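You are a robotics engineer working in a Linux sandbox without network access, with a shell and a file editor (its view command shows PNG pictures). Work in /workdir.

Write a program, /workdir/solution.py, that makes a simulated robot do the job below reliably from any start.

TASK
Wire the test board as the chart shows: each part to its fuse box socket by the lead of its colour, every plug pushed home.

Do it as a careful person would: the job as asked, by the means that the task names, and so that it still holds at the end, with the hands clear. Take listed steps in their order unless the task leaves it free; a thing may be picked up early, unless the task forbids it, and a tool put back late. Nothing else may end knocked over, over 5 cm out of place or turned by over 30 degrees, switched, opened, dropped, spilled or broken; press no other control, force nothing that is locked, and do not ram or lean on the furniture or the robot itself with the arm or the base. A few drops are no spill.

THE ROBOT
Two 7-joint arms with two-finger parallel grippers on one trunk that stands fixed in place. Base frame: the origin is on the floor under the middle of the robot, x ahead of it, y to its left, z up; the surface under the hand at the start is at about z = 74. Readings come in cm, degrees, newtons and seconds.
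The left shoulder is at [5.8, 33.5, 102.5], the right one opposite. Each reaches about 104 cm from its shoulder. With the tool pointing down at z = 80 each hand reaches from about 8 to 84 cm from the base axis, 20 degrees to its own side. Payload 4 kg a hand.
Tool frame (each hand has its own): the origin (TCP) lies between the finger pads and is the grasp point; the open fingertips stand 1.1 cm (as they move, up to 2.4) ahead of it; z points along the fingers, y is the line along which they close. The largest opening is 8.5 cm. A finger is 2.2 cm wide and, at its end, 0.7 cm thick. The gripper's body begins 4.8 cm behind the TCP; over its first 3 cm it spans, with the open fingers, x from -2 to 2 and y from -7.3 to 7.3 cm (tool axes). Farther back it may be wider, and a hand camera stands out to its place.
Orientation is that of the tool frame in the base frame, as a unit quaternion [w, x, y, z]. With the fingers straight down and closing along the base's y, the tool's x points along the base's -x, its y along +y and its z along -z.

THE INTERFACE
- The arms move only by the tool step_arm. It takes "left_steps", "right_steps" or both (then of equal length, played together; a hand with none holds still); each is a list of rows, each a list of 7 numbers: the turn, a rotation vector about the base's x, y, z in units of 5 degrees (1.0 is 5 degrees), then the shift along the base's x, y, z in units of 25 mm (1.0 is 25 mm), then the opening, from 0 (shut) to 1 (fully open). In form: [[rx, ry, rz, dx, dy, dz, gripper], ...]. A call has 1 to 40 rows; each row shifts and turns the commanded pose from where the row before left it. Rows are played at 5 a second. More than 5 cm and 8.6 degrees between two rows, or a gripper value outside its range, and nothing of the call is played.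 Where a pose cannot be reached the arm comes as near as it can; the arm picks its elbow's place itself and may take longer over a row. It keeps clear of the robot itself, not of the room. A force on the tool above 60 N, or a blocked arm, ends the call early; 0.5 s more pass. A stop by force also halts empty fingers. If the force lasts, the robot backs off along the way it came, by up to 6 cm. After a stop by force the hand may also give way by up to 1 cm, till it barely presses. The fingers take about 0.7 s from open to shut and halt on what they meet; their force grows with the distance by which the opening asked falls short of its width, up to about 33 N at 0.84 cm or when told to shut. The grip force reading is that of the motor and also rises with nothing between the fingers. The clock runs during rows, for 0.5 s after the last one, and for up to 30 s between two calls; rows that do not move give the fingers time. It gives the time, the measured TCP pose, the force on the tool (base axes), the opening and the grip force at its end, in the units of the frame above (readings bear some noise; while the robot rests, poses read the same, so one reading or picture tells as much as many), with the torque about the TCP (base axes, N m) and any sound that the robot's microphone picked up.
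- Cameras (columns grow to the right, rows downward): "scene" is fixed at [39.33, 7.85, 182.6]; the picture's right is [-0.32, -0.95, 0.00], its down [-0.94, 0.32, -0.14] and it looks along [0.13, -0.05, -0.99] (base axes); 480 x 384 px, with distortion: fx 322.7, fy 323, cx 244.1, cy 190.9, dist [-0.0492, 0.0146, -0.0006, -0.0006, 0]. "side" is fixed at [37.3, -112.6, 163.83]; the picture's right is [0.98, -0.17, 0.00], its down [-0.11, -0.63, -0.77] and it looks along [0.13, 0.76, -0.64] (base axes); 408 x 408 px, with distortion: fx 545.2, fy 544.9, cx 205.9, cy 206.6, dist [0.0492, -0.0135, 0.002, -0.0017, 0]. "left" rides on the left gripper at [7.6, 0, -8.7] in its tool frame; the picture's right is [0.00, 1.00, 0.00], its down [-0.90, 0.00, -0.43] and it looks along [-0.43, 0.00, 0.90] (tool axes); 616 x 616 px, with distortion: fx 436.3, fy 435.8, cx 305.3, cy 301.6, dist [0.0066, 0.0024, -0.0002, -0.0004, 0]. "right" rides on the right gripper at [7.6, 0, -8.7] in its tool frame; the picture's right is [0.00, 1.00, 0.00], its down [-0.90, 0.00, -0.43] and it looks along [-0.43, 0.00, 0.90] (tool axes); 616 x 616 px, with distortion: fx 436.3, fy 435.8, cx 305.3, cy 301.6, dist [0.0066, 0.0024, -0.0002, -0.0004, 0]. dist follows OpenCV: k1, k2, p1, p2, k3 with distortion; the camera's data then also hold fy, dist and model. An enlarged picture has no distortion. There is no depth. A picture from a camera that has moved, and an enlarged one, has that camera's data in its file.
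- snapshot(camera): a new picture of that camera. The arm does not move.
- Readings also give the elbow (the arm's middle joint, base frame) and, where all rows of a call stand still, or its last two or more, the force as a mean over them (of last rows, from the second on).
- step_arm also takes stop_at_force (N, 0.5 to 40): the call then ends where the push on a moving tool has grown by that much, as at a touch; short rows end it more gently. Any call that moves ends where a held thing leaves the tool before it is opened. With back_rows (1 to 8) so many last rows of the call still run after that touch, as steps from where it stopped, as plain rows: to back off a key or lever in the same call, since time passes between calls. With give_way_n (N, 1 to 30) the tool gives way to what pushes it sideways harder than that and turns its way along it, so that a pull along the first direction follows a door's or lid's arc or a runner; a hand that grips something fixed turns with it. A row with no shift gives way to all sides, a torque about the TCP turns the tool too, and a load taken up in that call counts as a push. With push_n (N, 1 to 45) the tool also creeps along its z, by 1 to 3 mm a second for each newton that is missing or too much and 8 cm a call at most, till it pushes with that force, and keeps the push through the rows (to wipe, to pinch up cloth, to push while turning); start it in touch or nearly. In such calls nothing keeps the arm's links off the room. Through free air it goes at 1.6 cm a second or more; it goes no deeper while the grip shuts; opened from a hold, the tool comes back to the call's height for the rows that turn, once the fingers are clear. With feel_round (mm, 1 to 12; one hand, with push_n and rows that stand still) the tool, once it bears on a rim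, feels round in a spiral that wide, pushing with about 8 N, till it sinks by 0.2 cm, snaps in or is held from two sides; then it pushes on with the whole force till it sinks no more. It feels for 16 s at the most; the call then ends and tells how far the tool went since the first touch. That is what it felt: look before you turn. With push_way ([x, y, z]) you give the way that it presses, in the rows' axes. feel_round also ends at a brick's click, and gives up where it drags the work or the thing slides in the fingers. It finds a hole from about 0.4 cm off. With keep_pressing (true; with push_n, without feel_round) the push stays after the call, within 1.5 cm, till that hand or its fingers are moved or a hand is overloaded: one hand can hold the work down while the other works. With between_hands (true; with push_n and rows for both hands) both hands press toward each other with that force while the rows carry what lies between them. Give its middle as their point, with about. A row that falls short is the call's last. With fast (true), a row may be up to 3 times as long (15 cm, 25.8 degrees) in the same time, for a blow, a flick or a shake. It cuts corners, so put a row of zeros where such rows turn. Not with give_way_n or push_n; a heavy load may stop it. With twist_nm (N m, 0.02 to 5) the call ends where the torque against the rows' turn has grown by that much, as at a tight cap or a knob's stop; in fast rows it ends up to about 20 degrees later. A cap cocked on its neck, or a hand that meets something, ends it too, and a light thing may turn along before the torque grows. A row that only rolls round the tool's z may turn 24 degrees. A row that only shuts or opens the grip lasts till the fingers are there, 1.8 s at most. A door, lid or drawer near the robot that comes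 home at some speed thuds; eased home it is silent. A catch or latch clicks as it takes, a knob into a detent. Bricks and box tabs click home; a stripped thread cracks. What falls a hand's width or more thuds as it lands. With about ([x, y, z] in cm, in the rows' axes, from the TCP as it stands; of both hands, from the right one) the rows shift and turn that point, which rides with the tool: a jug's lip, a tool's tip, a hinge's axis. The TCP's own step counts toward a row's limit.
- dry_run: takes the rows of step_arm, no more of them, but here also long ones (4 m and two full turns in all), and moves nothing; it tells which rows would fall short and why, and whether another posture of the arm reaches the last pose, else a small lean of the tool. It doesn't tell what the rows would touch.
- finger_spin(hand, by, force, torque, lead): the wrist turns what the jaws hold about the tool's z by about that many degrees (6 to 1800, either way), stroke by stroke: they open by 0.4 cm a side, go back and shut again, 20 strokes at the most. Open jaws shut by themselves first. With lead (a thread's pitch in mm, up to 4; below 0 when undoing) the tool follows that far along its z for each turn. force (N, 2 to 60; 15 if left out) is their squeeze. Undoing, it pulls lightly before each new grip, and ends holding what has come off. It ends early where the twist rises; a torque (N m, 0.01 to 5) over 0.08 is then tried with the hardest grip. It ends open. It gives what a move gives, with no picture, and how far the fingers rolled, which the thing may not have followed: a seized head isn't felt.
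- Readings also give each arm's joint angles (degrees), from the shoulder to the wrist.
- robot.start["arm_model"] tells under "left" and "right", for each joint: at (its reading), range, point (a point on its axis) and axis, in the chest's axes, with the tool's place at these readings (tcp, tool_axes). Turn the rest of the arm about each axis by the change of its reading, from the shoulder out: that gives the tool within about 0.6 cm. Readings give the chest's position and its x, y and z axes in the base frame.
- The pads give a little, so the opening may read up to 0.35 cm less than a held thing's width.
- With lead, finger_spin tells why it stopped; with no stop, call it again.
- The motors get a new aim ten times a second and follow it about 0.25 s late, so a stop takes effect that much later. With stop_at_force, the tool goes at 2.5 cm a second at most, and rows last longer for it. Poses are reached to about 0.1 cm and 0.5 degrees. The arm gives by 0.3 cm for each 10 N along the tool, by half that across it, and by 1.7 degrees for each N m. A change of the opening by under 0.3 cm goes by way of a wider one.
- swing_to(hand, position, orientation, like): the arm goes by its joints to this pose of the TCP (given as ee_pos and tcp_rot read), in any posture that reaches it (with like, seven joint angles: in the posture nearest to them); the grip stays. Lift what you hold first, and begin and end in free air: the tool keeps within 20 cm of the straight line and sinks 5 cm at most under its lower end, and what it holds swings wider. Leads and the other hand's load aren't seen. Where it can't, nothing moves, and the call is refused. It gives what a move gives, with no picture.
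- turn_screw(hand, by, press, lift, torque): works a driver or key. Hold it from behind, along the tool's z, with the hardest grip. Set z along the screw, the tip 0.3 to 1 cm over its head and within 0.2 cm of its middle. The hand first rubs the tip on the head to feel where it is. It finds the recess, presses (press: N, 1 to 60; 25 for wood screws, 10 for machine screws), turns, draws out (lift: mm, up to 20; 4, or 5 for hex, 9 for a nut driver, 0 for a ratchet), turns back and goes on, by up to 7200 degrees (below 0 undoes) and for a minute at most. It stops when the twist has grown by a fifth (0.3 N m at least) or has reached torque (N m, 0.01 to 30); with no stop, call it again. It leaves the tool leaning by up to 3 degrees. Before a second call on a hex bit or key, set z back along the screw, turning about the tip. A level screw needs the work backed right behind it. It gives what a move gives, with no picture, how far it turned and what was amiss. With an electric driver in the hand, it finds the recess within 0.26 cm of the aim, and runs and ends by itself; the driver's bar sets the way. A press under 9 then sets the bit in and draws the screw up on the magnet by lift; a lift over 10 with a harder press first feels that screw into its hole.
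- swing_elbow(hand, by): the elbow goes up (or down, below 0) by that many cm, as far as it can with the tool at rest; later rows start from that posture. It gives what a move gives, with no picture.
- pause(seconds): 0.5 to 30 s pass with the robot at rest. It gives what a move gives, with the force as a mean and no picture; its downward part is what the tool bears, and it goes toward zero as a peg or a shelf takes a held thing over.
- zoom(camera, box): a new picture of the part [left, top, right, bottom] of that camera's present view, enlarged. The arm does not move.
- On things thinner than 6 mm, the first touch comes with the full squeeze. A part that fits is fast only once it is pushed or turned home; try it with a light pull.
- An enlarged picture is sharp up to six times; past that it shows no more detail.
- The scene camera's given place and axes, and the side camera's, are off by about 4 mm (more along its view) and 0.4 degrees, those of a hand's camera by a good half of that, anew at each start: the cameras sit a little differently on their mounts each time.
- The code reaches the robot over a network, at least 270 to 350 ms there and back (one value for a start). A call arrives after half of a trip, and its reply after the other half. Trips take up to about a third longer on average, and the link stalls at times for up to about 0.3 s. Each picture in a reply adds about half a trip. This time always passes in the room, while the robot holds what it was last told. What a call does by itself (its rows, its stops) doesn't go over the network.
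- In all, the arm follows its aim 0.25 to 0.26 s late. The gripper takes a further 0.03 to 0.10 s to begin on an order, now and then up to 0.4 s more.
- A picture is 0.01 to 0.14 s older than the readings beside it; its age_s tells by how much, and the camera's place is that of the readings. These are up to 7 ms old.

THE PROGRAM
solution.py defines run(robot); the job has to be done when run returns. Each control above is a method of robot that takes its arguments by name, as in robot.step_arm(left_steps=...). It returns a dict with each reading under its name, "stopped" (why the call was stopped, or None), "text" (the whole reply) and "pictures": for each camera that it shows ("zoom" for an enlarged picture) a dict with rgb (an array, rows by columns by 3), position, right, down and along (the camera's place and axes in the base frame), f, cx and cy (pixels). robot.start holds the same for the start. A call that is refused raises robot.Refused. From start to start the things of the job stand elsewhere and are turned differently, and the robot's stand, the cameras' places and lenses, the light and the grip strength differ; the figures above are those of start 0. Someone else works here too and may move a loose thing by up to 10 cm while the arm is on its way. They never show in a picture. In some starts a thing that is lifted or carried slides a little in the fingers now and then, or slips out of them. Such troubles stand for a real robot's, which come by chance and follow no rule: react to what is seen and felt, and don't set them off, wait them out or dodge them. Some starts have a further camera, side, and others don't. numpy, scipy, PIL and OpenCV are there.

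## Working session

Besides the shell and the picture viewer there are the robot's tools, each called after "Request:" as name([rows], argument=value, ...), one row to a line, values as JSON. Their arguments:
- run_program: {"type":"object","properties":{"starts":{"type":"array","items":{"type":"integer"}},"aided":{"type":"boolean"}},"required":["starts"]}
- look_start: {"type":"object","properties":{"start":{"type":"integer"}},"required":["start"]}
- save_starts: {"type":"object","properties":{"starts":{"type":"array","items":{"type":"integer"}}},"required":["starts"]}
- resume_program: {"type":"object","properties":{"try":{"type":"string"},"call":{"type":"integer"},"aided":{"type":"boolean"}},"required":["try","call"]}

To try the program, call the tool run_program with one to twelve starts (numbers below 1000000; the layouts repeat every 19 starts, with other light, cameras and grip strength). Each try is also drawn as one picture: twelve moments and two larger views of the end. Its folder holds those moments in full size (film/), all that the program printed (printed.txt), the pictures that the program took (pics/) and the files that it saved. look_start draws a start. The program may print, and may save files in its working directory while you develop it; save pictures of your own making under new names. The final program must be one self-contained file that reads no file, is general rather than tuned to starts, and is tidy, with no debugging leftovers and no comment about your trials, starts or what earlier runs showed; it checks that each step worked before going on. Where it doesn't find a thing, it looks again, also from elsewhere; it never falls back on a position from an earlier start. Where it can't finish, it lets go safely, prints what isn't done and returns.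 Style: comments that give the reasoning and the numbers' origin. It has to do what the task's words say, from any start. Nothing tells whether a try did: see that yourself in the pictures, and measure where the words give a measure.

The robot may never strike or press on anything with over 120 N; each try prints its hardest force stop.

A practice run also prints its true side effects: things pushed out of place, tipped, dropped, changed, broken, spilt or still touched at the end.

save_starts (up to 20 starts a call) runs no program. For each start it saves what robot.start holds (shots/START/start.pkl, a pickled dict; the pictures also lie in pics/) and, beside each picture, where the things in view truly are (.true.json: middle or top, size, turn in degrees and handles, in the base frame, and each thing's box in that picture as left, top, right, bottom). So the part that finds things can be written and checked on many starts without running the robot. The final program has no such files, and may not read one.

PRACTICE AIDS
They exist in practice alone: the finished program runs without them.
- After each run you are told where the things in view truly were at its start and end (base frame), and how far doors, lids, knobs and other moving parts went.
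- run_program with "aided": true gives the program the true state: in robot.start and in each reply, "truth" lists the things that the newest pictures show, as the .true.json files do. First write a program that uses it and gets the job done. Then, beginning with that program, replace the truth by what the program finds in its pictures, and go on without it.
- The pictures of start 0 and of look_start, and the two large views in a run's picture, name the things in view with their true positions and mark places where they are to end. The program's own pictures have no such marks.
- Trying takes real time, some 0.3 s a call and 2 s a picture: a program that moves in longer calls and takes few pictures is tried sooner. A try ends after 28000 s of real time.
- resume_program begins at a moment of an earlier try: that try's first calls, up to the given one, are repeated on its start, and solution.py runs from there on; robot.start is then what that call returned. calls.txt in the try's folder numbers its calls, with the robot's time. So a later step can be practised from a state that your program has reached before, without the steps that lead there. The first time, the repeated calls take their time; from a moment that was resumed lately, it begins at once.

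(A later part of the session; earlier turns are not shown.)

Request:
run_program(starts=[0,1,11,17])

```text
start 0: the program crashed; ended at 8 s after 3 calls; force stops 0; side effects: none; picture: runs/006_start0/film.png
truly, at the start (base frame, cm): blue lead middle [47.8, 16.3, 74.3]; blue bullet plug middle [48.5, 33.4, 74.6], turned 177.0 degrees; blue bullet plug middle [47.2, -0.9, 74.6], turned -2.0 degrees; green lead middle [46.7, -25.8, 74.4]; green bullet plug middle [51.0, -9.2, 74.6], turned -15.0 degrees; green bullet plug middle [41.9, -42.3, 74.6], turned 164.0 degrees; orange lead middle [42.0, 9.5, 74.3]; orange bullet plug middle [42.9, 26.7, 74.6], turned 176.0 degrees; orange bullet plug middle [41.2, -7.7, 74.6], turned -2.0 degrees; yellow lead middle [52.5, 16.0, 74.3]; yellow bullet plug middle [52.9, 33.2, 74.6], turned 178.0 degrees; yellow bullet plug middle [52.1, -1.2, 74.6], turned -1.0 degrees; red lead middle [46.7, -32.5, 74.3]; red bullet plug middle [47.3, -15.3, 74.6], turned -2.0 degrees; red bullet plug middle [45.9, -49.6, 74.6], turned 177.0 degrees
truly, at the end (base frame, cm): blue lead middle [47.8, 16.3, 74.3]; blue bullet plug middle [48.5, 33.4, 74.6], turned 177.0 degrees; blue bullet plug middle [47.2, -0.9, 74.6], turned -2.0 degrees; green lead middle [46.7, -25.8, 74.4]; green bullet plug middle [51.0, -9.2, 74.6], turned -15.0 degrees; green bullet plug middle [41.9, -42.3, 74.6], turned 164.0 degrees; orange lead middle [42.0, 9.5, 74.3]; orange bullet plug middle [42.9, 26.7, 74.6], turned 176.0 degrees; orange bullet plug middle [41.2, -7.7, 74.6], turned -2.0 degrees; yellow lead middle [52.5, 16.0, 74.3]; yellow bullet plug middle [52.9, 33.2, 74.6], turned 178.0 degrees; yellow bullet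 plug middle [52.1, -1.2, 74.6], turned -1.0 degrees; red lead middle [46.7, -32.5, 74.3]; red bullet plug middle [47.3, -15.3, 74.6], turned -2.0 degrees; red bullet plug middle [45.9, -49.6, 74.6], turned 177.0 degrees
      #1 t=3.7 swing  L [35.99, 49.99, 104.05] J [-89, 25, -83, 100, 25, 79, 131] w 8.55 F [-0.1, 0.8, -0.6] dJ 0   
      #2 t=7.9 swing  R [35.98, -50.02, 103.98] J [-82, 15, -64, 100, 14, 74, 145] w 8.52 F [0.6, -0.2, 0.9] dJ 1   
Traceback (most recent call last):
  File "solution.py", line 820, in run
    print(survey(rig)); print(rig.fix, rig.gains)
          ~~~~~~^^^^^
  File "solution.py", line 749, in survey
    scene = rig.look("scene")
  File "solution.py", line 387, in look
    return self.view_of(camera, self.call("snapshot", camera=camera)["pictures"][camera])
                                ~~~~~~~~~^^^^^^^^^^^^^^^^^^^^^^^^^^^
  File "solution.py", line 815, in _logged
    print(f"      #{self.ncall} t={r['t']} {name[:5]} {kw.get('camera','')} {s} {(r['stopped'] or '')[:60]} {r.get('heard','')} {' '.join(k for k in r if 'reach' in k)}")
                                   ~^^^^^
KeyError: 't'

start 1: the program crashed; ended at 26 s after 6 calls; force stops 0; side effects: none; picture: runs/006_start1/film.png
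truly, at the start (base frame, cm): blue lead middle [42.7, 21.2, 74.3]; blue bullet plug middle [43.9, 38.3, 74.6], turned 176.0 degrees; blue bullet plug middle [41.6, 4.0, 74.6], turned -3.0 degrees; green lead middle [48.3, -19.7, 74.3]; green bullet plug middle [46.3, -2.6, 74.6], turned 7.0 degrees; green bullet plug middle [50.2, -36.7, 74.6], turned -174.0 degrees; orange lead middle [36.1, 10.5, 74.3]; orange bullet plug middle [36.1, 27.7, 74.6], turned 180.0 degrees; orange bullet plug middle [36.2, -6.7, 74.6], turned 1.0 degrees; yellow lead middle [49.4, 26.5, 74.3]; yellow bullet plug middle [52.2, 43.5, 74.6], turned 170.0 degrees; yellow bullet plug middle [46.8, 9.5, 74.6], turned -8.0 degrees; red lead middle [44.0, -28.2, 74.3]; red bullet plug middle [42.7, -11.1, 74.6], turned 5.0 degrees; red bullet plug middle [45.1, -45.3, 74.6], turned -177.0 degrees
truly, at the end (base frame, cm): blue lead middle [42.7, 21.2, 74.3]; blue bullet plug middle [43.9, 38.3, 74.6], turned 176.0 degrees; blue bullet plug middle [41.6, 4.0, 74.6], turned -3.0 degrees; green lead middle [48.3, -19.7, 74.3]; green bullet plug middle [46.3, -2.6, 74.6], turned 7.0 degrees; green bullet plug middle [50.2, -36.7, 74.6], turned -174.0 degrees; orange lead middle [36.1, 10.5, 74.3]; orange bullet plug middle [36.1, 27.7, 74.6], turned 180.0 degrees; orange bullet plug middle [36.2, -6.7, 74.6], turned 1.0 degrees; yellow lead middle [49.4, 26.5, 74.3]; yellow bullet plug middle [52.2, 43.5, 74.6], turned 170.0 degrees; yellow bullet plug middle [46.8, 9.5, 74.6], turned -8.0 degrees; red lead middle [44.0, -28.2, 74.3]; red bullet plug middle [42.7, -11.1, 74.6], turned 5.0 degrees; red bullet plug middle [45.1, -45.3, 74.6], turned -177.0 degrees
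      #1 t=2.7 swing  L [40.77, 19.46, 128.75] J [130, -2, 75, 75, 42, 101, 132] w 8.53 F [1.5, 0.6, -0.3] dJ 4   
      #2 t=8.4 swing  L [40.71, 19.74, 127.62] J [148, -2, 94, 77, 43, 101, 132] w 8.53 F [-0.3, -0.4, 0.9] dJ 121   
      #3 t=15.2 swing  L [69.73, 34.22, 139.4] J [80, 21, 101, 93, 104, -11, 69] w 8.53 F [-0.1, -0.4, 0.2] dJ 1   
      #4 t=20.0 swing  L [36.0, 50.02, 104.0] J [35, 35, 104, 103, 146, -88, 24] w 8.53 F [-0.2, 0.2, -0.3] dJ 2   
      #5 t=25.2 swing  R [35.93, -50.0, 104.0] J [-82, 14, -64, 100, 13, 74, 145] w 8.52 F [-0.3, -0.4, -0.5] dJ 2   
Traceback (most recent call last):
  File "solution.py", line 820, in run
    print(survey(rig)); print(rig.fix, rig.gains)
          ~~~~~~^^^^^
  File "solution.py", line 749, in survey
    scene = rig.look("scene")
  File "solution.py", line 387, in look
    return self.view_of(camera, self.call("snapshot", camera=camera)["pictures"][camera])
                                ~~~~~~~~~^^^^^^^^^^^^^^^^^^^^^^^^^^^
  File "solution.py", line 815, in _logged
    print(f"      #{self.ncall} t={r['t']} {name[:5]} {kw.get('camera','')} {s} {(r['stopped'] or '')[:60]} {r.get('heard','')} {' '.join(k for k in r if 'reach' in k)}")
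                                   ~^^^^^
KeyError: 't'

start 11: the program crashed; ended at 11 s after 3 calls; force stops 0; side effects: none; picture: runs/006_start11/film.png
truly, at the start (base frame, cm): blue lead middle [35.8, 31.7, 74.4]; blue bullet plug middle [42.1, 47.6, 74.6], turned 159.0 degrees; blue bullet plug middle [32.7, 15.3, 74.6], turned 0.0 degrees; green lead middle [37.5, -10.6, 74.3]; green bullet plug middle [38.6, 6.5, 74.6], turned -3.0 degrees; green bullet plug middle [36.3, -27.8, 74.6], turned 175.0 degrees; orange lead middle [26.0, 26.2, 74.3]; orange bullet plug middle [25.4, 43.3, 74.6], turned -178.0 degrees; orange bullet plug middle [26.8, 9.0, 74.6], turned 3.0 degrees; yellow lead middle [36.2, 33.7, 74.3]; yellow bullet plug middle [36.6, 50.7, 74.6], turned 166.0 degrees; yellow bullet plug middle [40.0, 17.1, 74.6], turned 19.0 degrees; red lead middle [29.4, -13.4, 74.3]; red bullet plug middle [30.6, 3.7, 74.6], turned -4.0 degrees; red bullet plug middle [28.0, -30.6, 74.6], turned 175.0 degrees
truly, at the end (base frame, cm): blue lead middle [35.8, 31.7, 74.4]; blue bullet plug middle [42.1, 47.6, 74.6], turned 159.0 degrees; blue bullet plug middle [32.7, 15.3, 74.6], turned 0.0 degrees; green lead middle [37.5, -10.6, 74.3]; green bullet plug middle [38.6, 6.5, 74.6], turned -3.0 degrees; green bullet plug middle [36.3, -27.8, 74.6], turned 175.0 degrees; orange lead middle [26.0, 26.2, 74.3]; orange bullet plug middle [25.4, 43.3, 74.6], turned -178.0 degrees; orange bullet plug middle [26.8, 9.0, 74.6], turned 3.0 degrees; yellow lead middle [36.2, 33.7, 74.3]; yellow bullet plug middle [36.6, 50.7, 74.6], turned 166.0 degrees; yellow bullet plug middle [40.0, 17.1, 74.6], turned 19.0 degrees; red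 lead middle [29.4, -13.4, 74.3]; red bullet plug middle [30.6, 3.7, 74.6], turned -4.0 degrees; red bullet plug middle [28.0, -30.6, 74.6], turned 175.0 degrees
      #1 t=4.0 swing  L [36.01, 49.95, 104.0] J [32, 42, 111, 103, -39, 94, -148] w 8.52 F [-0.2, -0.8, -0.1] dJ 0   
      #2 t=10.6 swing  R [36.03, -49.99, 104.03] J [-82, 15, -64, 100, 14, 74, 144] w 8.53 F [-0.4, -0.5, -0.7] dJ 1   
Traceback (most recent call last):
  File "solution.py", line 820, in run
    print(survey(rig)); print(rig.fix, rig.gains)
          ~~~~~~^^^^^
  File "solution.py", line 749, in survey
    scene = rig.look("scene")
  File "solution.py", line 387, in look
    return self.view_of(camera, self.call("snapshot", camera=camera)["pictures"][camera])
                                ~~~~~~~~~^^^^^^^^^^^^^^^^^^^^^^^^^^^
  File "solution.py", line 815, in _logged
    print(f"      #{self.ncall} t={r['t']} {name[:5]} {kw.get('camera','')} {s} {(r['stopped'] or '')[:60]} {r.get('heard','')} {' '.join(k for k in r if 'reach' in k)}")
                                   ~^^^^^
KeyError: 't'

start 17: the program crashed; ended at 9 s after 3 calls; force stops 0; side effects: none; picture: runs/006_start17/film.png
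truly, at the start (base frame, cm): blue lead middle [60.8, 7.4, 74.3]; blue bullet plug middle [60.4, 24.6, 74.6], turned -176.0 degrees; blue bullet plug middle [61.3, -9.7, 74.6], turned 2.0 degrees; green lead middle [57.4, -27.0, 74.3]; green bullet plug middle [56.3, -9.8, 74.6], turned 4.0 degrees; green bullet plug middle [58.4, -44.1, 74.6], turned -177.0 degrees; orange lead middle [49.9, 18.4, 74.3]; orange bullet plug middle [50.7, 35.6, 74.6], turned 177.0 degrees; orange bullet plug middle [49.1, 1.3, 74.6], turned -2.0 degrees; yellow lead middle [60.5, 20.6, 74.3]; yellow bullet plug middle [62.6, 37.6, 74.6], turned 172.0 degrees; yellow bullet plug middle [58.6, 3.5, 74.6], turned -6.0 degrees; red lead middle [47.8, -24.7, 74.3]; red bullet plug middle [49.3, -7.6, 74.6], turned -5.0 degrees; red bullet plug middle [46.2, -41.8, 74.6], turned 174.0 degrees
truly, at the end (base frame, cm): blue lead middle [60.8, 7.4, 74.3]; blue bullet plug middle [60.4, 24.6, 74.6], turned -176.0 degrees; blue bullet plug middle [61.3, -9.7, 74.6], turned 2.0 degrees; green lead middle [57.4, -27.0, 74.3]; green bullet plug middle [56.3, -9.8, 74.6], turned 4.0 degrees; green bullet plug middle [58.4, -44.1, 74.6], turned -177.0 degrees; orange lead middle [49.9, 18.4, 74.3]; orange bullet plug middle [50.7, 35.6, 74.6], turned 177.0 degrees; orange bullet plug middle [49.1, 1.3, 74.6], turned -2.0 degrees; yellow lead middle [60.5, 20.6, 74.3]; yellow bullet plug middle [62.6, 37.6, 74.6], turned 172.0 degrees; yellow bullet plug middle [58.6, 3.5, 74.6], turned -6.0 degrees; red lead middle [47.8, -24.7, 74.3]; red bullet plug middle [49.3, -7.6, 74.6], turned -5.0 degrees; red bullet plug middle [46.2, -41.8, 74.6], turned 174.0 degrees
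      #1 t=4.4 swing  L [36.0, 50.0, 104.02] J [-82, 15, -64, 100, 14, 74, 144] w 8.51 F [0.5, 0.0, -0.1] dJ 1   
      #2 t=8.7 swing  R [36.01, -49.97, 103.99] J [-82, 14, -65, 100, 14, 74, 144] w 8.54 F [-0.4, -0.3, 0.5] dJ 1   
Traceback (most recent call last):
  File "solution.py", line 820, in run
    print(survey(rig)); print(rig.fix, rig.gains)
          ~~~~~~^^^^^
  File "solution.py", line 749, in survey
    scene = rig.look("scene")
  File "solution.py", line 387, in look
    return self.view_of(camera, self.call("snapshot", camera=camera)["pictures"][camera])
                                ~~~~~~~~~^^^^^^^^^^^^^^^^^^^^^^^^^^^
  File "solution.py", line 815, in _logged
    print(f"      #{self.ncall} t={r['t']} {name[:5]} {kw.get('camera','')} {s} {(r['stopped'] or '')[:60]} {r.get('heard','')} {' '.join(k for k in r if 'reach' in k)}")
                                   ~^^^^^
KeyError: 't'
```

```bash
cd /workdir && ls -la . src dev && wc -l src/* dev/*
```

```text
.:
total 88
drwxr-xr-x 10 agent agent  4096 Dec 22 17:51 .
drwxr-xr-x 22 root  root   4096 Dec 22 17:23 ..
drwxr-xr-x  2 agent agent  4096 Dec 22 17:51 __pycache__
drwxr-xr-x  2 agent agent  4096 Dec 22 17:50 dev
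drwxr-xr-x  2 agent agent  4096 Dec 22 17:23 pics
drwxr-xr-x 10 agent agent  4096 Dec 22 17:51 runs
drwxr-xr-x 21 agent agent  4096 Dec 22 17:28 shots
-rw-r--r--  1 agent agent 41493 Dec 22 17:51 solution.py
drwxr-xr-x  2 agent agent  4096 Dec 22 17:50 src
drwxr-xr-x  3 agent agent  4096 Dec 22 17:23 start0
drwxr-xr-x  2 agent agent  4096 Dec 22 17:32 v

dev:
total 56
drwxr-xr-x  2 agent agent 4096 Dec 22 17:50 .
drwxr-xr-x 10 agent agent 4096 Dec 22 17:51 ..
-rw-r--r--  1 agent agent 3050 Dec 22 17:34 base.py
-rwxr-xr-x  1 agent agent  131 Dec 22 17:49 build.sh
-rw-r--r--  1 agent agent 1362 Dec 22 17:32 cam.py
-rw-r--r--  1 agent agent 1089 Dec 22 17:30 e1.py
-rw-r--r--  1 agent agent 1570 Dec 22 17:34 e2.py
-rw-r--r--  1 agent agent  962 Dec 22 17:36 e3.py
-rw-r--r--  1 agent agent 1467 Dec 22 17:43 e4.py
-rw-r--r--  1 agent agent   85 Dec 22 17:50 e5.py
-rw-r--r--  1 agent agent 2361 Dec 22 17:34 kin.py
-rw-r--r--  1 agent agent  775 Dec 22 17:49 load.py
-rw-r--r--  1 agent agent  616 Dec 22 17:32 mont.py
-rw-r--r--  1 agent agent  793 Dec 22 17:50 trace.py

src:
total 52
drwxr-xr-x  2 agent agent  4096 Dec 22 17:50 .
drwxr-xr-x 10 agent agent  4096 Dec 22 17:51 ..
-rw-r--r--  1 agent agent  2862 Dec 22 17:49 10_head.py
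-rw-r--r--  1 agent agent  3961 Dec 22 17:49 20_view.py
-rw-r--r--  1 agent agent  9776 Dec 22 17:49 30_arm.py
-rw-r--r--  1 agent agent 11923 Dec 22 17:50 40_rig.py
-rw-r--r--  1 agent agent 12093 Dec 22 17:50 50_survey.py
   79 src/10_head.py
   75 src/20_view.py
  182 src/30_arm.py
  235 src/40_rig.py
  231 src/50_survey.py
   53 dev/base.py
    3 dev/build.sh
   25 dev/cam.py
   19 dev/e1.py
   31 dev/e2.py
   21 dev/e3.py
   24 dev/e4.py
    3 dev/e5.py
   42 dev/kin.py
   11 dev/load.py
   12 dev/mont.py
   15 dev/trace.py
 1061 total
```

```bash
cd /workdir && cat src/10_head.py src/20_view.py src/30_arm.py
```

```text
"""Wire the test board as its chart shows.

The sockets face up and the plugs lie flat, so each plug is taken slantwise
from its cable side: a quarter turn then stands it pin down with the hand
still above it and the hand camera looking at the pin.

Lengths are in cm, angles in radians unless a name or comment says degrees.
"""
import cv2
import numpy as np
from scipy.optimize import least_squares, linear_sum_assignment, minimize
from scipy.spatial.transform import Rotation

HANDS = ("left", "right")
SIDE = {"left": 1.0, "right": -1.0}
OTHER = {"left": "right", "right": "left"}
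UP = np.array([0.0, 0.0, 1.0])
TABLE_Z = 74.0      # the task's figure; the survey of the board refines it
FULL_OPEN = 8.5     # the task's largest opening

# A plug, measured in enlarged hand pictures. Its place is the middle of its body.
BODY_LENGTH, BODY_RADIUS = 2.7, 0.65
PIN_LENGTH = 0.9
BOOT_LENGTH, BOOT_RADII = 0.9, (0.40, 0.27)
CABLE_RADIUS = 0.175
TIP_AHEAD = BODY_LENGTH / 2 + PIN_LENGTH
BOOT_BEHIND = BODY_LENGTH / 2 + BOOT_LENGTH
# There are 30.5 cm of cable from boot to boot; its two end bends use up the rest.
TETHER = 26.0

# The board, triangulated from hand pictures. Its own frame starts on the table
# under the middle fuse socket; x runs to the parts, y to the left.
FUSE_TOP, TERMINAL_TOP, PLATE_TOP = 3.6, 3.0, 0.2
SOCKETS = np.array([[0.0, 4.0 * k, FUSE_TOP] for k in (2, 1, 0, -1, -2)]
                   + [[8.6, 12.5 * k, TERMINAL_TOP] for k in (2, 1, 0, -1, -2)])
FUSES, TERMINALS = range(5), range(5, 10)
SOCKET_RADIUS = 0.3
# Boxes are (x0, x1, y0, y1, top).
PLATE = (-4.9, 24.4, -32.3, 32.3, PLATE_TOP)
FUSE_BOX = (-3.7, 1.7, -10.4, 10.4, FUSE_TOP)
FUSE_LUGS = (-2.2, 0.6, -12.8, 12.8, 0.8)
BLOCKS = [(5.3, 9.9, y - 4.1, y + 4.1, TERMINAL_TOP) for y in SOCKETS[5:, 1]]
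PARTS = (14.5, 26.0, -32.3, 32.3, 14.0)     # as tall as the headlamp throughout
CHART_ZONE = (24.5, 60.0, -45.0, 45.0, 28.0)
TABLE_AREA = (-25.0, 50.0, -65.0, 65.0)

# Hue bands in degrees, after the table has been balanced to grey; the limits
# lie midway between the colours of the leads.
HUES = {"red": (-25, 13), "orange": (13, 38), "yellow": (38, 75),
        "green": (105, 165), "blue": (200, 245)}


class Failed(Exception):
    """A step did not work; the caller may look again and try anew."""


def unit(v):
    v = np.asarray(v, float)
    return v / np.linalg.norm(v, axis=-1, keepdims=True)


def turn(axis, angle):
    return Rotation.from_rotvec(unit(axis) * angle).as_matrix()


def heading(angle):
    return np.array([np.cos(angle), np.sin(angle), 0.0])


def angle_between(a, b):
    """The angle of the turn that takes frame a to frame b (also for stacks)."""
    return np.arccos(np.clip(((a * b).sum((-1, -2)) - 1) / 2, -1, 1))


def grid(xs, ys, z):
    x, y = np.meshgrid(xs, ys, indexing="ij")
    return np.stack([x, y, np.full_like(x, z)], -1)


# ---------------------------------------------------------------- pictures

class View:
    """A picture with its camera, corrected by that camera's calibration."""

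    def __init__(self, picture, fix=np.zeros(6), gains=np.ones(3)):
        self.picture, self.gains = picture, gains
        self.rgb = np.asarray(picture["rgb"])
        axes = np.array([picture[k] for k in ("right", "down", "along")], float)
        self.place = np.asarray(picture["position"], float) + fix[3:] @ axes
        self.axes = Rotation.from_rotvec(fix[:3]).as_matrix() @ axes
        self.focal = np.array([picture["f"], picture.get("fy", picture["f"])], float)
        # The camera data put a pixel's middle at half-integers, arrays at integers.
        self.centre = np.array([picture["cx"], picture["cy"]], float) - 0.5
        self.dist = np.asarray(picture.get("dist", np.zeros(5)), float)
        self.hidden = np.zeros(self.rgb.shape[:2], np.uint8)   # covered by the hand itself
        self._colours = None

    def project(self, points):
        local = (np.asarray(points, float) - self.place) @ self.axes.T
        depth = np.maximum(local[..., 2], 0.1)
        x, y = np.clip(local[..., 0] / depth, -3, 3), np.clip(local[..., 1] / depth, -3, 3)
        k1, k2, p1, p2, k3 = self.dist
        r2 = x * x + y * y
        radial = 1 + r2 * (k1 + r2 * (k2 + r2 * k3))
        return np.stack([x * radial + 2 * p1 * x * y + p2 * (r2 + 2 * x * x),
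                         y * radial + p1 * (r2 + 2 * y * y) + 2 * p2 * x * y],
                        -1) * self.focal + self.centre

    def rays(self, pixels):
        flat = (np.asarray(pixels, float).reshape(-1, 1, 2) - self.centre) / self.focal
        ideal = cv2.undistortPoints(flat, np.eye(3), self.dist).reshape(-1, 2)
        return unit(np.c_[ideal, np.ones(len(ideal))] @ self.axes)

    def on_level(self, pixels, z):
        rays = self.rays(pixels)
        return self.place + rays * ((z - self.place[2]) / np.minimum(rays[:, 2], -1e-3))[:, None]

    def sample(self, image, points, border=0):
        """The values of an image of this view at a 2-D array of points in space."""
        uv = self.project(points).astype(np.float32)
        return cv2.remap(image, uv[..., 0], uv[..., 1], cv2.INTER_LINEAR,
                         borderMode=cv2.BORDER_CONSTANT, borderValue=border)

    def sees(self, points):
        points = np.asarray(points, float)
        rows = points.reshape(1, -1, 3) if points.ndim < 3 else points
        return self.sample(self.hidden, rows, 255).reshape(points.shape[:-1]) == 0

    def hide(self, solids):
        """Mark what lies behind these convex solids (arrays of corners) as unseen."""
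        for corners in solids:
            if ((corners - self.place) @ self.axes[2]).min() > 1:
                outline = cv2.convexHull(self.project(corners).round().astype(np.int32))
                cv2.fillConvexPoly(self.hidden, outline, 255)
        margin = 2 * int(self.focal[0] * 0.02) + 1     # 0.25 cm at the fingers' distance
        self.hidden = cv2.dilate(self.hidden, np.ones((margin, margin), np.uint8))

    def grey(self):
        return self.rgb.astype(np.float32).mean(2)

    def colours(self):
        """For each lead colour, how surely (0 to 1) each pixel shows it."""
        if self._colours is None:
            rgb = cv2.GaussianBlur(self.rgb.astype(np.float32), (0, 0), 0.6)
            rgb *= self.gains.astype(np.float32)
            hue = (cv2.cvtColor(rgb / 255, cv2.COLOR_RGB2HSV)[..., 0] + 60) % 360 - 60
            # Adding 15 grey levels keeps the grain of black things from counting as colour.
            saturation = (rgb.max(2) - rgb.min(2)) / (rgb.max(2) + 15)
            vivid = np.clip((saturation - 0.22) / 0.28, 0, 1) * (self.hidden == 0)
            self._colours = {name: (vivid * ((hue >= low) & (hue < high))).astype(np.float32)
                             for name, (low, high) in HUES.items()}
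        return self._colours


# ---------------------------------------------------------------- the robot's shape

def euler_zyz(frames, sign):
    """The z-y-z angles of a stack of frames, with the middle angle of the given sign."""
    return np.stack([np.arctan2(sign * frames[:, 1, 2], sign * frames[:, 0, 2]),
                     sign * np.arccos(np.clip(frames[:, 2, 2], -1, 1)),
                     np.arctan2(sign * frames[:, 2, 1], -sign * frames[:, 2, 0])], 1)


class Arm:
    """The kinematics of one arm, from the model that the start gives."""

    def __init__(self, start, hand):
        model = start["arm_model"][hand]
        chest, axes = np.array(start["chest position"]), np.array(start["chest axes"])
        self.side = SIDE[hand]
        self.at, self.limits = np.radians(model["at"]), np.radians(model["range"])
        self.points = np.array(model["point"]) @ axes + chest
        self.axes = unit(np.array(model["axis"]) @ axes)
        self.tcp = np.array(model["tcp"]) @ axes + chest
        self.tool = (np.array(model["tool_axes"]) @ axes).T
        # With all joints at zero the arm stands upright, its axes along z and y in turn.
        tcp, tool, points, spin = (v[0] for v in self.forward(np.zeros((1, 7))))
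        self.signs = np.sign(spin[:, 1] + spin[:, 2])
        self.upright_tool = tool
        self.shoulder = np.r_[points[0, :2], points[1, 2]]
        self.lengths = np.diff([points[1, 2], points[3, 2], points[5, 2], tcp[2]])

    def forward(self, q):
        """For rows of joint angles: the TCP, the tool frame, the joints' points and axes."""
        frame, shift = np.tile(np.eye(3), (len(q), 1, 1)), np.zeros((len(q), 3))
        points, axes = np.empty((2, len(q), 7, 3))
        for i in range(7):
            points[:, i], axes[:, i] = frame @ self.points[i] + shift, frame @ self.axes[i]
            cross = np.cross(np.eye(3), self.axes[i])
            angle = (q[:, i] - self.at[i])[:, None, None]
            frame = frame @ (np.eye(3) + np.sin(angle) * cross + (1 - np.cos(angle)) * cross @ cross)
            shift = points[:, i] - frame @ self.points[i]
        return frame @ self.tcp + shift, frame @ self.tool, points, axes

    def settle(self, q, place, frame=None):
        """Change rows of joint angles the least to put the TCP (and the tool frame) right."""
        for _ in range(8):
            tcp, tool, points, axes = self.forward(q)
            error, jacobian = (place - tcp) / 30, np.cross(axes, tcp[:, None] - points) / 30
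            if frame is None:
                jacobian[:, 4:] *= 0.3      # leave the wrist, and so the tool's turn, nearly alone
            else:
                twist = Rotation.from_matrix(frame @ tool.transpose(0, 2, 1)).as_rotvec()
                error, jacobian = np.c_[error, twist], np.concatenate([jacobian, axes], 2)
            gram = jacobian.transpose(0, 2, 1) @ jacobian + 2e-3 * np.eye(error.shape[1])
            step = (jacobian @ np.linalg.solve(gram, error[..., None]))[..., 0]
            if frame is None:
                step[:, 4:] *= 0.3
            q = q + np.clip(step, -0.3, 0.3)
        return q

    def strain(self, q):
        """How awkward rows of joint angles are; infinite where they will not do."""
        room = np.degrees(np.minimum(q - self.limits[:, 0], self.limits[:, 1] - q))
        elbow = self.forward(q)[2][:, 3]
        outward = elbow[:, 1] * self.side
        cost = (np.clip(1 - room / 30, 0, None) ** 2).sum(1) * 3
        # A straight wrist or an upright upper arm makes small tool moves into large joint moves.
        cost += 3 * np.clip(1 - np.abs(np.degrees(q[:, 5])) / 25, 0, None) ** 2
        cost += 3 * np.clip(1 - np.abs(np.degrees(q[:, 1])) / 15, 0, None) ** 2
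        # The elbow stays up, off the other arm's side and off the room's side wall.
        cost += (np.clip(118 - elbow[:, 2], 0, None) / 15) ** 2
        cost += (np.clip(15 - outward, 0, None) / 12) ** 2 + (np.clip(outward - 58, 0, None) / 8) ** 2
        return np.where((room.min(1) < 5) | (elbow[:, 2] < 96) | (outward < -6), np.inf, cost)

    def postures(self, place, frame):
        """Usable joint angles for a tool pose, over the elbow's circle and both wrist flips."""
        upper, fore, hand = self.lengths
        reach = place - hand * frame[:, 2] - self.shoulder
        span = np.linalg.norm(reach)
        along = (upper ** 2 - fore ** 2 + span ** 2) / (2 * span)
        if span > upper + fore - 1 or abs(along) >= upper:
            return np.empty((0, 7)), np.empty(0)
        across = unit(np.cross(UP, reach))
        swivel = np.radians(np.arange(-96, 97, 8))[:, None]
        out = np.cos(swivel) * np.cross(reach / span, across) + np.sin(swivel) * across
        elbow = along * reach / span + np.sqrt(upper ** 2 - along ** 2) * out
        first, second = elbow / upper, (reach - elbow) / fore
        hinge = self.signs[3] * unit(np.cross(first, second))
        bend = self.signs[3] * np.arccos(np.clip((first * second).sum(1), -1, 1))
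        shoulder = euler_zyz(np.stack([np.cross(hinge, first), hinge, first], 2), self.signs[1])
        forearm = np.stack([np.cross(hinge, second), hinge, second], 2)
        wrist = forearm.transpose(0, 2, 1) @ frame @ self.upright_tool.T
        q = np.vstack([np.c_[shoulder, bend, euler_zyz(wrist, sign)] for sign in (1, -1)])
        q = self.settle(q * self.signs, place, frame)    # takes up the links' 1 cm side offsets
        cost = self.strain(q)
        good = np.isfinite(cost) & (np.linalg.norm(self.forward(q)[0] - place, axis=1) < 0.2)
        return q[good], cost[good]


def fingertip_ahead(opening):
    """The fingertips ride on a circle: 1.1 cm ahead of the TCP when open, 2.4 when shut."""
    return np.sqrt(7.6 ** 2 - (opening / 2) ** 2) - 5.2


def gripper_solids(opening):
    """The gripper as convex solids in the tool frame, from pictures by the other hand.

    Returns the two fingers' solids and those of the rest.
    """
    def solid(*sections):
        return np.array([[x, y, z] for z, xs, ys in sections for x in xs for y in ys], float)

    tip, half = fingertip_ahead(opening), opening / 2
    fingers, rest = [], []
    for s in (1, -1):
        fingers.append(solid((tip, (-1.1, 1.1), (s * half, s * (half + 0.7))),
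                             (tip - 3.8, (-1.1, 1.1), (s * half, s * (half + 0.7)))))
        fingers.append(solid((tip - 0.3, (-0.7, 0.7), (s * half, s * (half + 1.1))),
                             (tip - 3.8, (-0.9, 0.9), (s * half, s * (half + 1.7)))))
        rest.append(solid((tip - 3.7, (-1.4, 1.4), (s * half, s * (half + 1.9))),
                          (tip - 5.2, (-1.8, 1.8), (s * half, s * (half + 2.7)))))
        rest.append(solid((tip - 5.2, (-1.4, 1.4), (s * half, s * (half + 2.7))),
                          (-7.8, (-1.4, 1.4), (s * 0.7, s * 7.3))))
    rest.append(solid((-6.0, (-2.0, 2.0), (-3.0, 3.0)), (-11.0, (-3.3, 3.3), (-4.0, 4.0))))
    rest.append(solid((-8.4, (-5.5, -2.0), (-2.0, 2.0)), (-14.0, (-5.5, -2.0), (-2.0, 2.0))))
    camera = [[x, y, z] for x, z in ((6.4, -9.4), (9.1, -8.3), (10.3, -10.8), (7.6, -12.0))
              for y in (-1.5, 1.5)]
    rest.append(np.array(camera))
    rest.append(solid((-14.0, (0.0, 8.0), (-4.7, 4.7)), (-18.0, (0.0, 8.0), (-4.7, 4.7))))
    return fingers, rest


def outline_points(solids):
    """The corners of solids and the points halfway between any two corners of each."""
    return np.unique(np.vstack([((s[:, None] + s[None]) / 2).reshape(-1, 3) for s in solids]), axis=0)


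class Board:
    """Where the board stands, and what there is to keep clear of."""

    def __init__(self, x, y, table_z, yaw):
        self.origin, self.yaw = np.array([x, y, table_z]), yaw
        self.frame = turn(UP, yaw)
        self.sockets = self.to_base(SOCKETS)
        self.filled = {}        # socket number -> colour of the plug that stands in it

    def to_base(self, points):
        return np.asarray(points, float) @ self.frame.T + self.origin

    def to_board(self, points):
        return (np.asarray(points, float) - self.origin) @ self.frame

    def floor(self, points):
        """The height of what a loose plug would rest on at these points."""
        x, y, _ = np.moveaxis(self.to_board(points), -1, 0)
        tops = [top * ((x > x0) & (x < x1) & (y > y0) & (y < y1))
                for x0, x1, y0, y1, top in [PLATE, FUSE_LUGS, FUSE_BOX] + BLOCKS]
        return self.origin[2] + np.max(tops, axis=0)

    def clearance(self, points, but=None, table=True):
        """The distance from points to the nearest fixed thing or standing plug."""
        boxes = [FUSE_BOX, FUSE_LUGS, PARTS, CHART_ZONE] + BLOCKS
        for k in self.filled:
            if k != but:
                x, y, z = SOCKETS[k]
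                boxes.append((x - BODY_RADIUS, x + BODY_RADIUS, y - BODY_RADIUS, y + BODY_RADIUS,
                              z + BODY_LENGTH + BOOT_LENGTH + 1.0))
        x, y, z = np.moveaxis(self.to_board(points), -1, 0)
        nearest = z - PLATE_TOP if table else np.full(z.shape, np.inf)
        for x0, x1, y0, y1, top in boxes:
            gaps = np.stack([np.maximum(x0 - x, x - x1), np.maximum(y0 - y, y - y1), z - top])
            outside = np.sqrt((np.maximum(gaps, 0) ** 2).sum(0))
            nearest = np.minimum(nearest, outside + np.minimum(gaps.max(0), 0))
        return nearest


def arm_spheres(arm, q):
    """Middles of spheres, 5 cm in radius, that cover the arm from shoulder to gripper."""
    tcp, _, points, _ = arm.forward(q)
    links = ((points[:, 1], points[:, 3], np.linspace(0.2, 1, 5)),
             (points[:, 3], points[:, 5], np.linspace(0.2, 1, 5)),
             (points[:, 5], tcp, np.linspace(0.14, 0.55, 4)))
    return np.concatenate([a[:, None] + (b - a)[:, None] * s[:, None] for a, b, s in links], 1)
```

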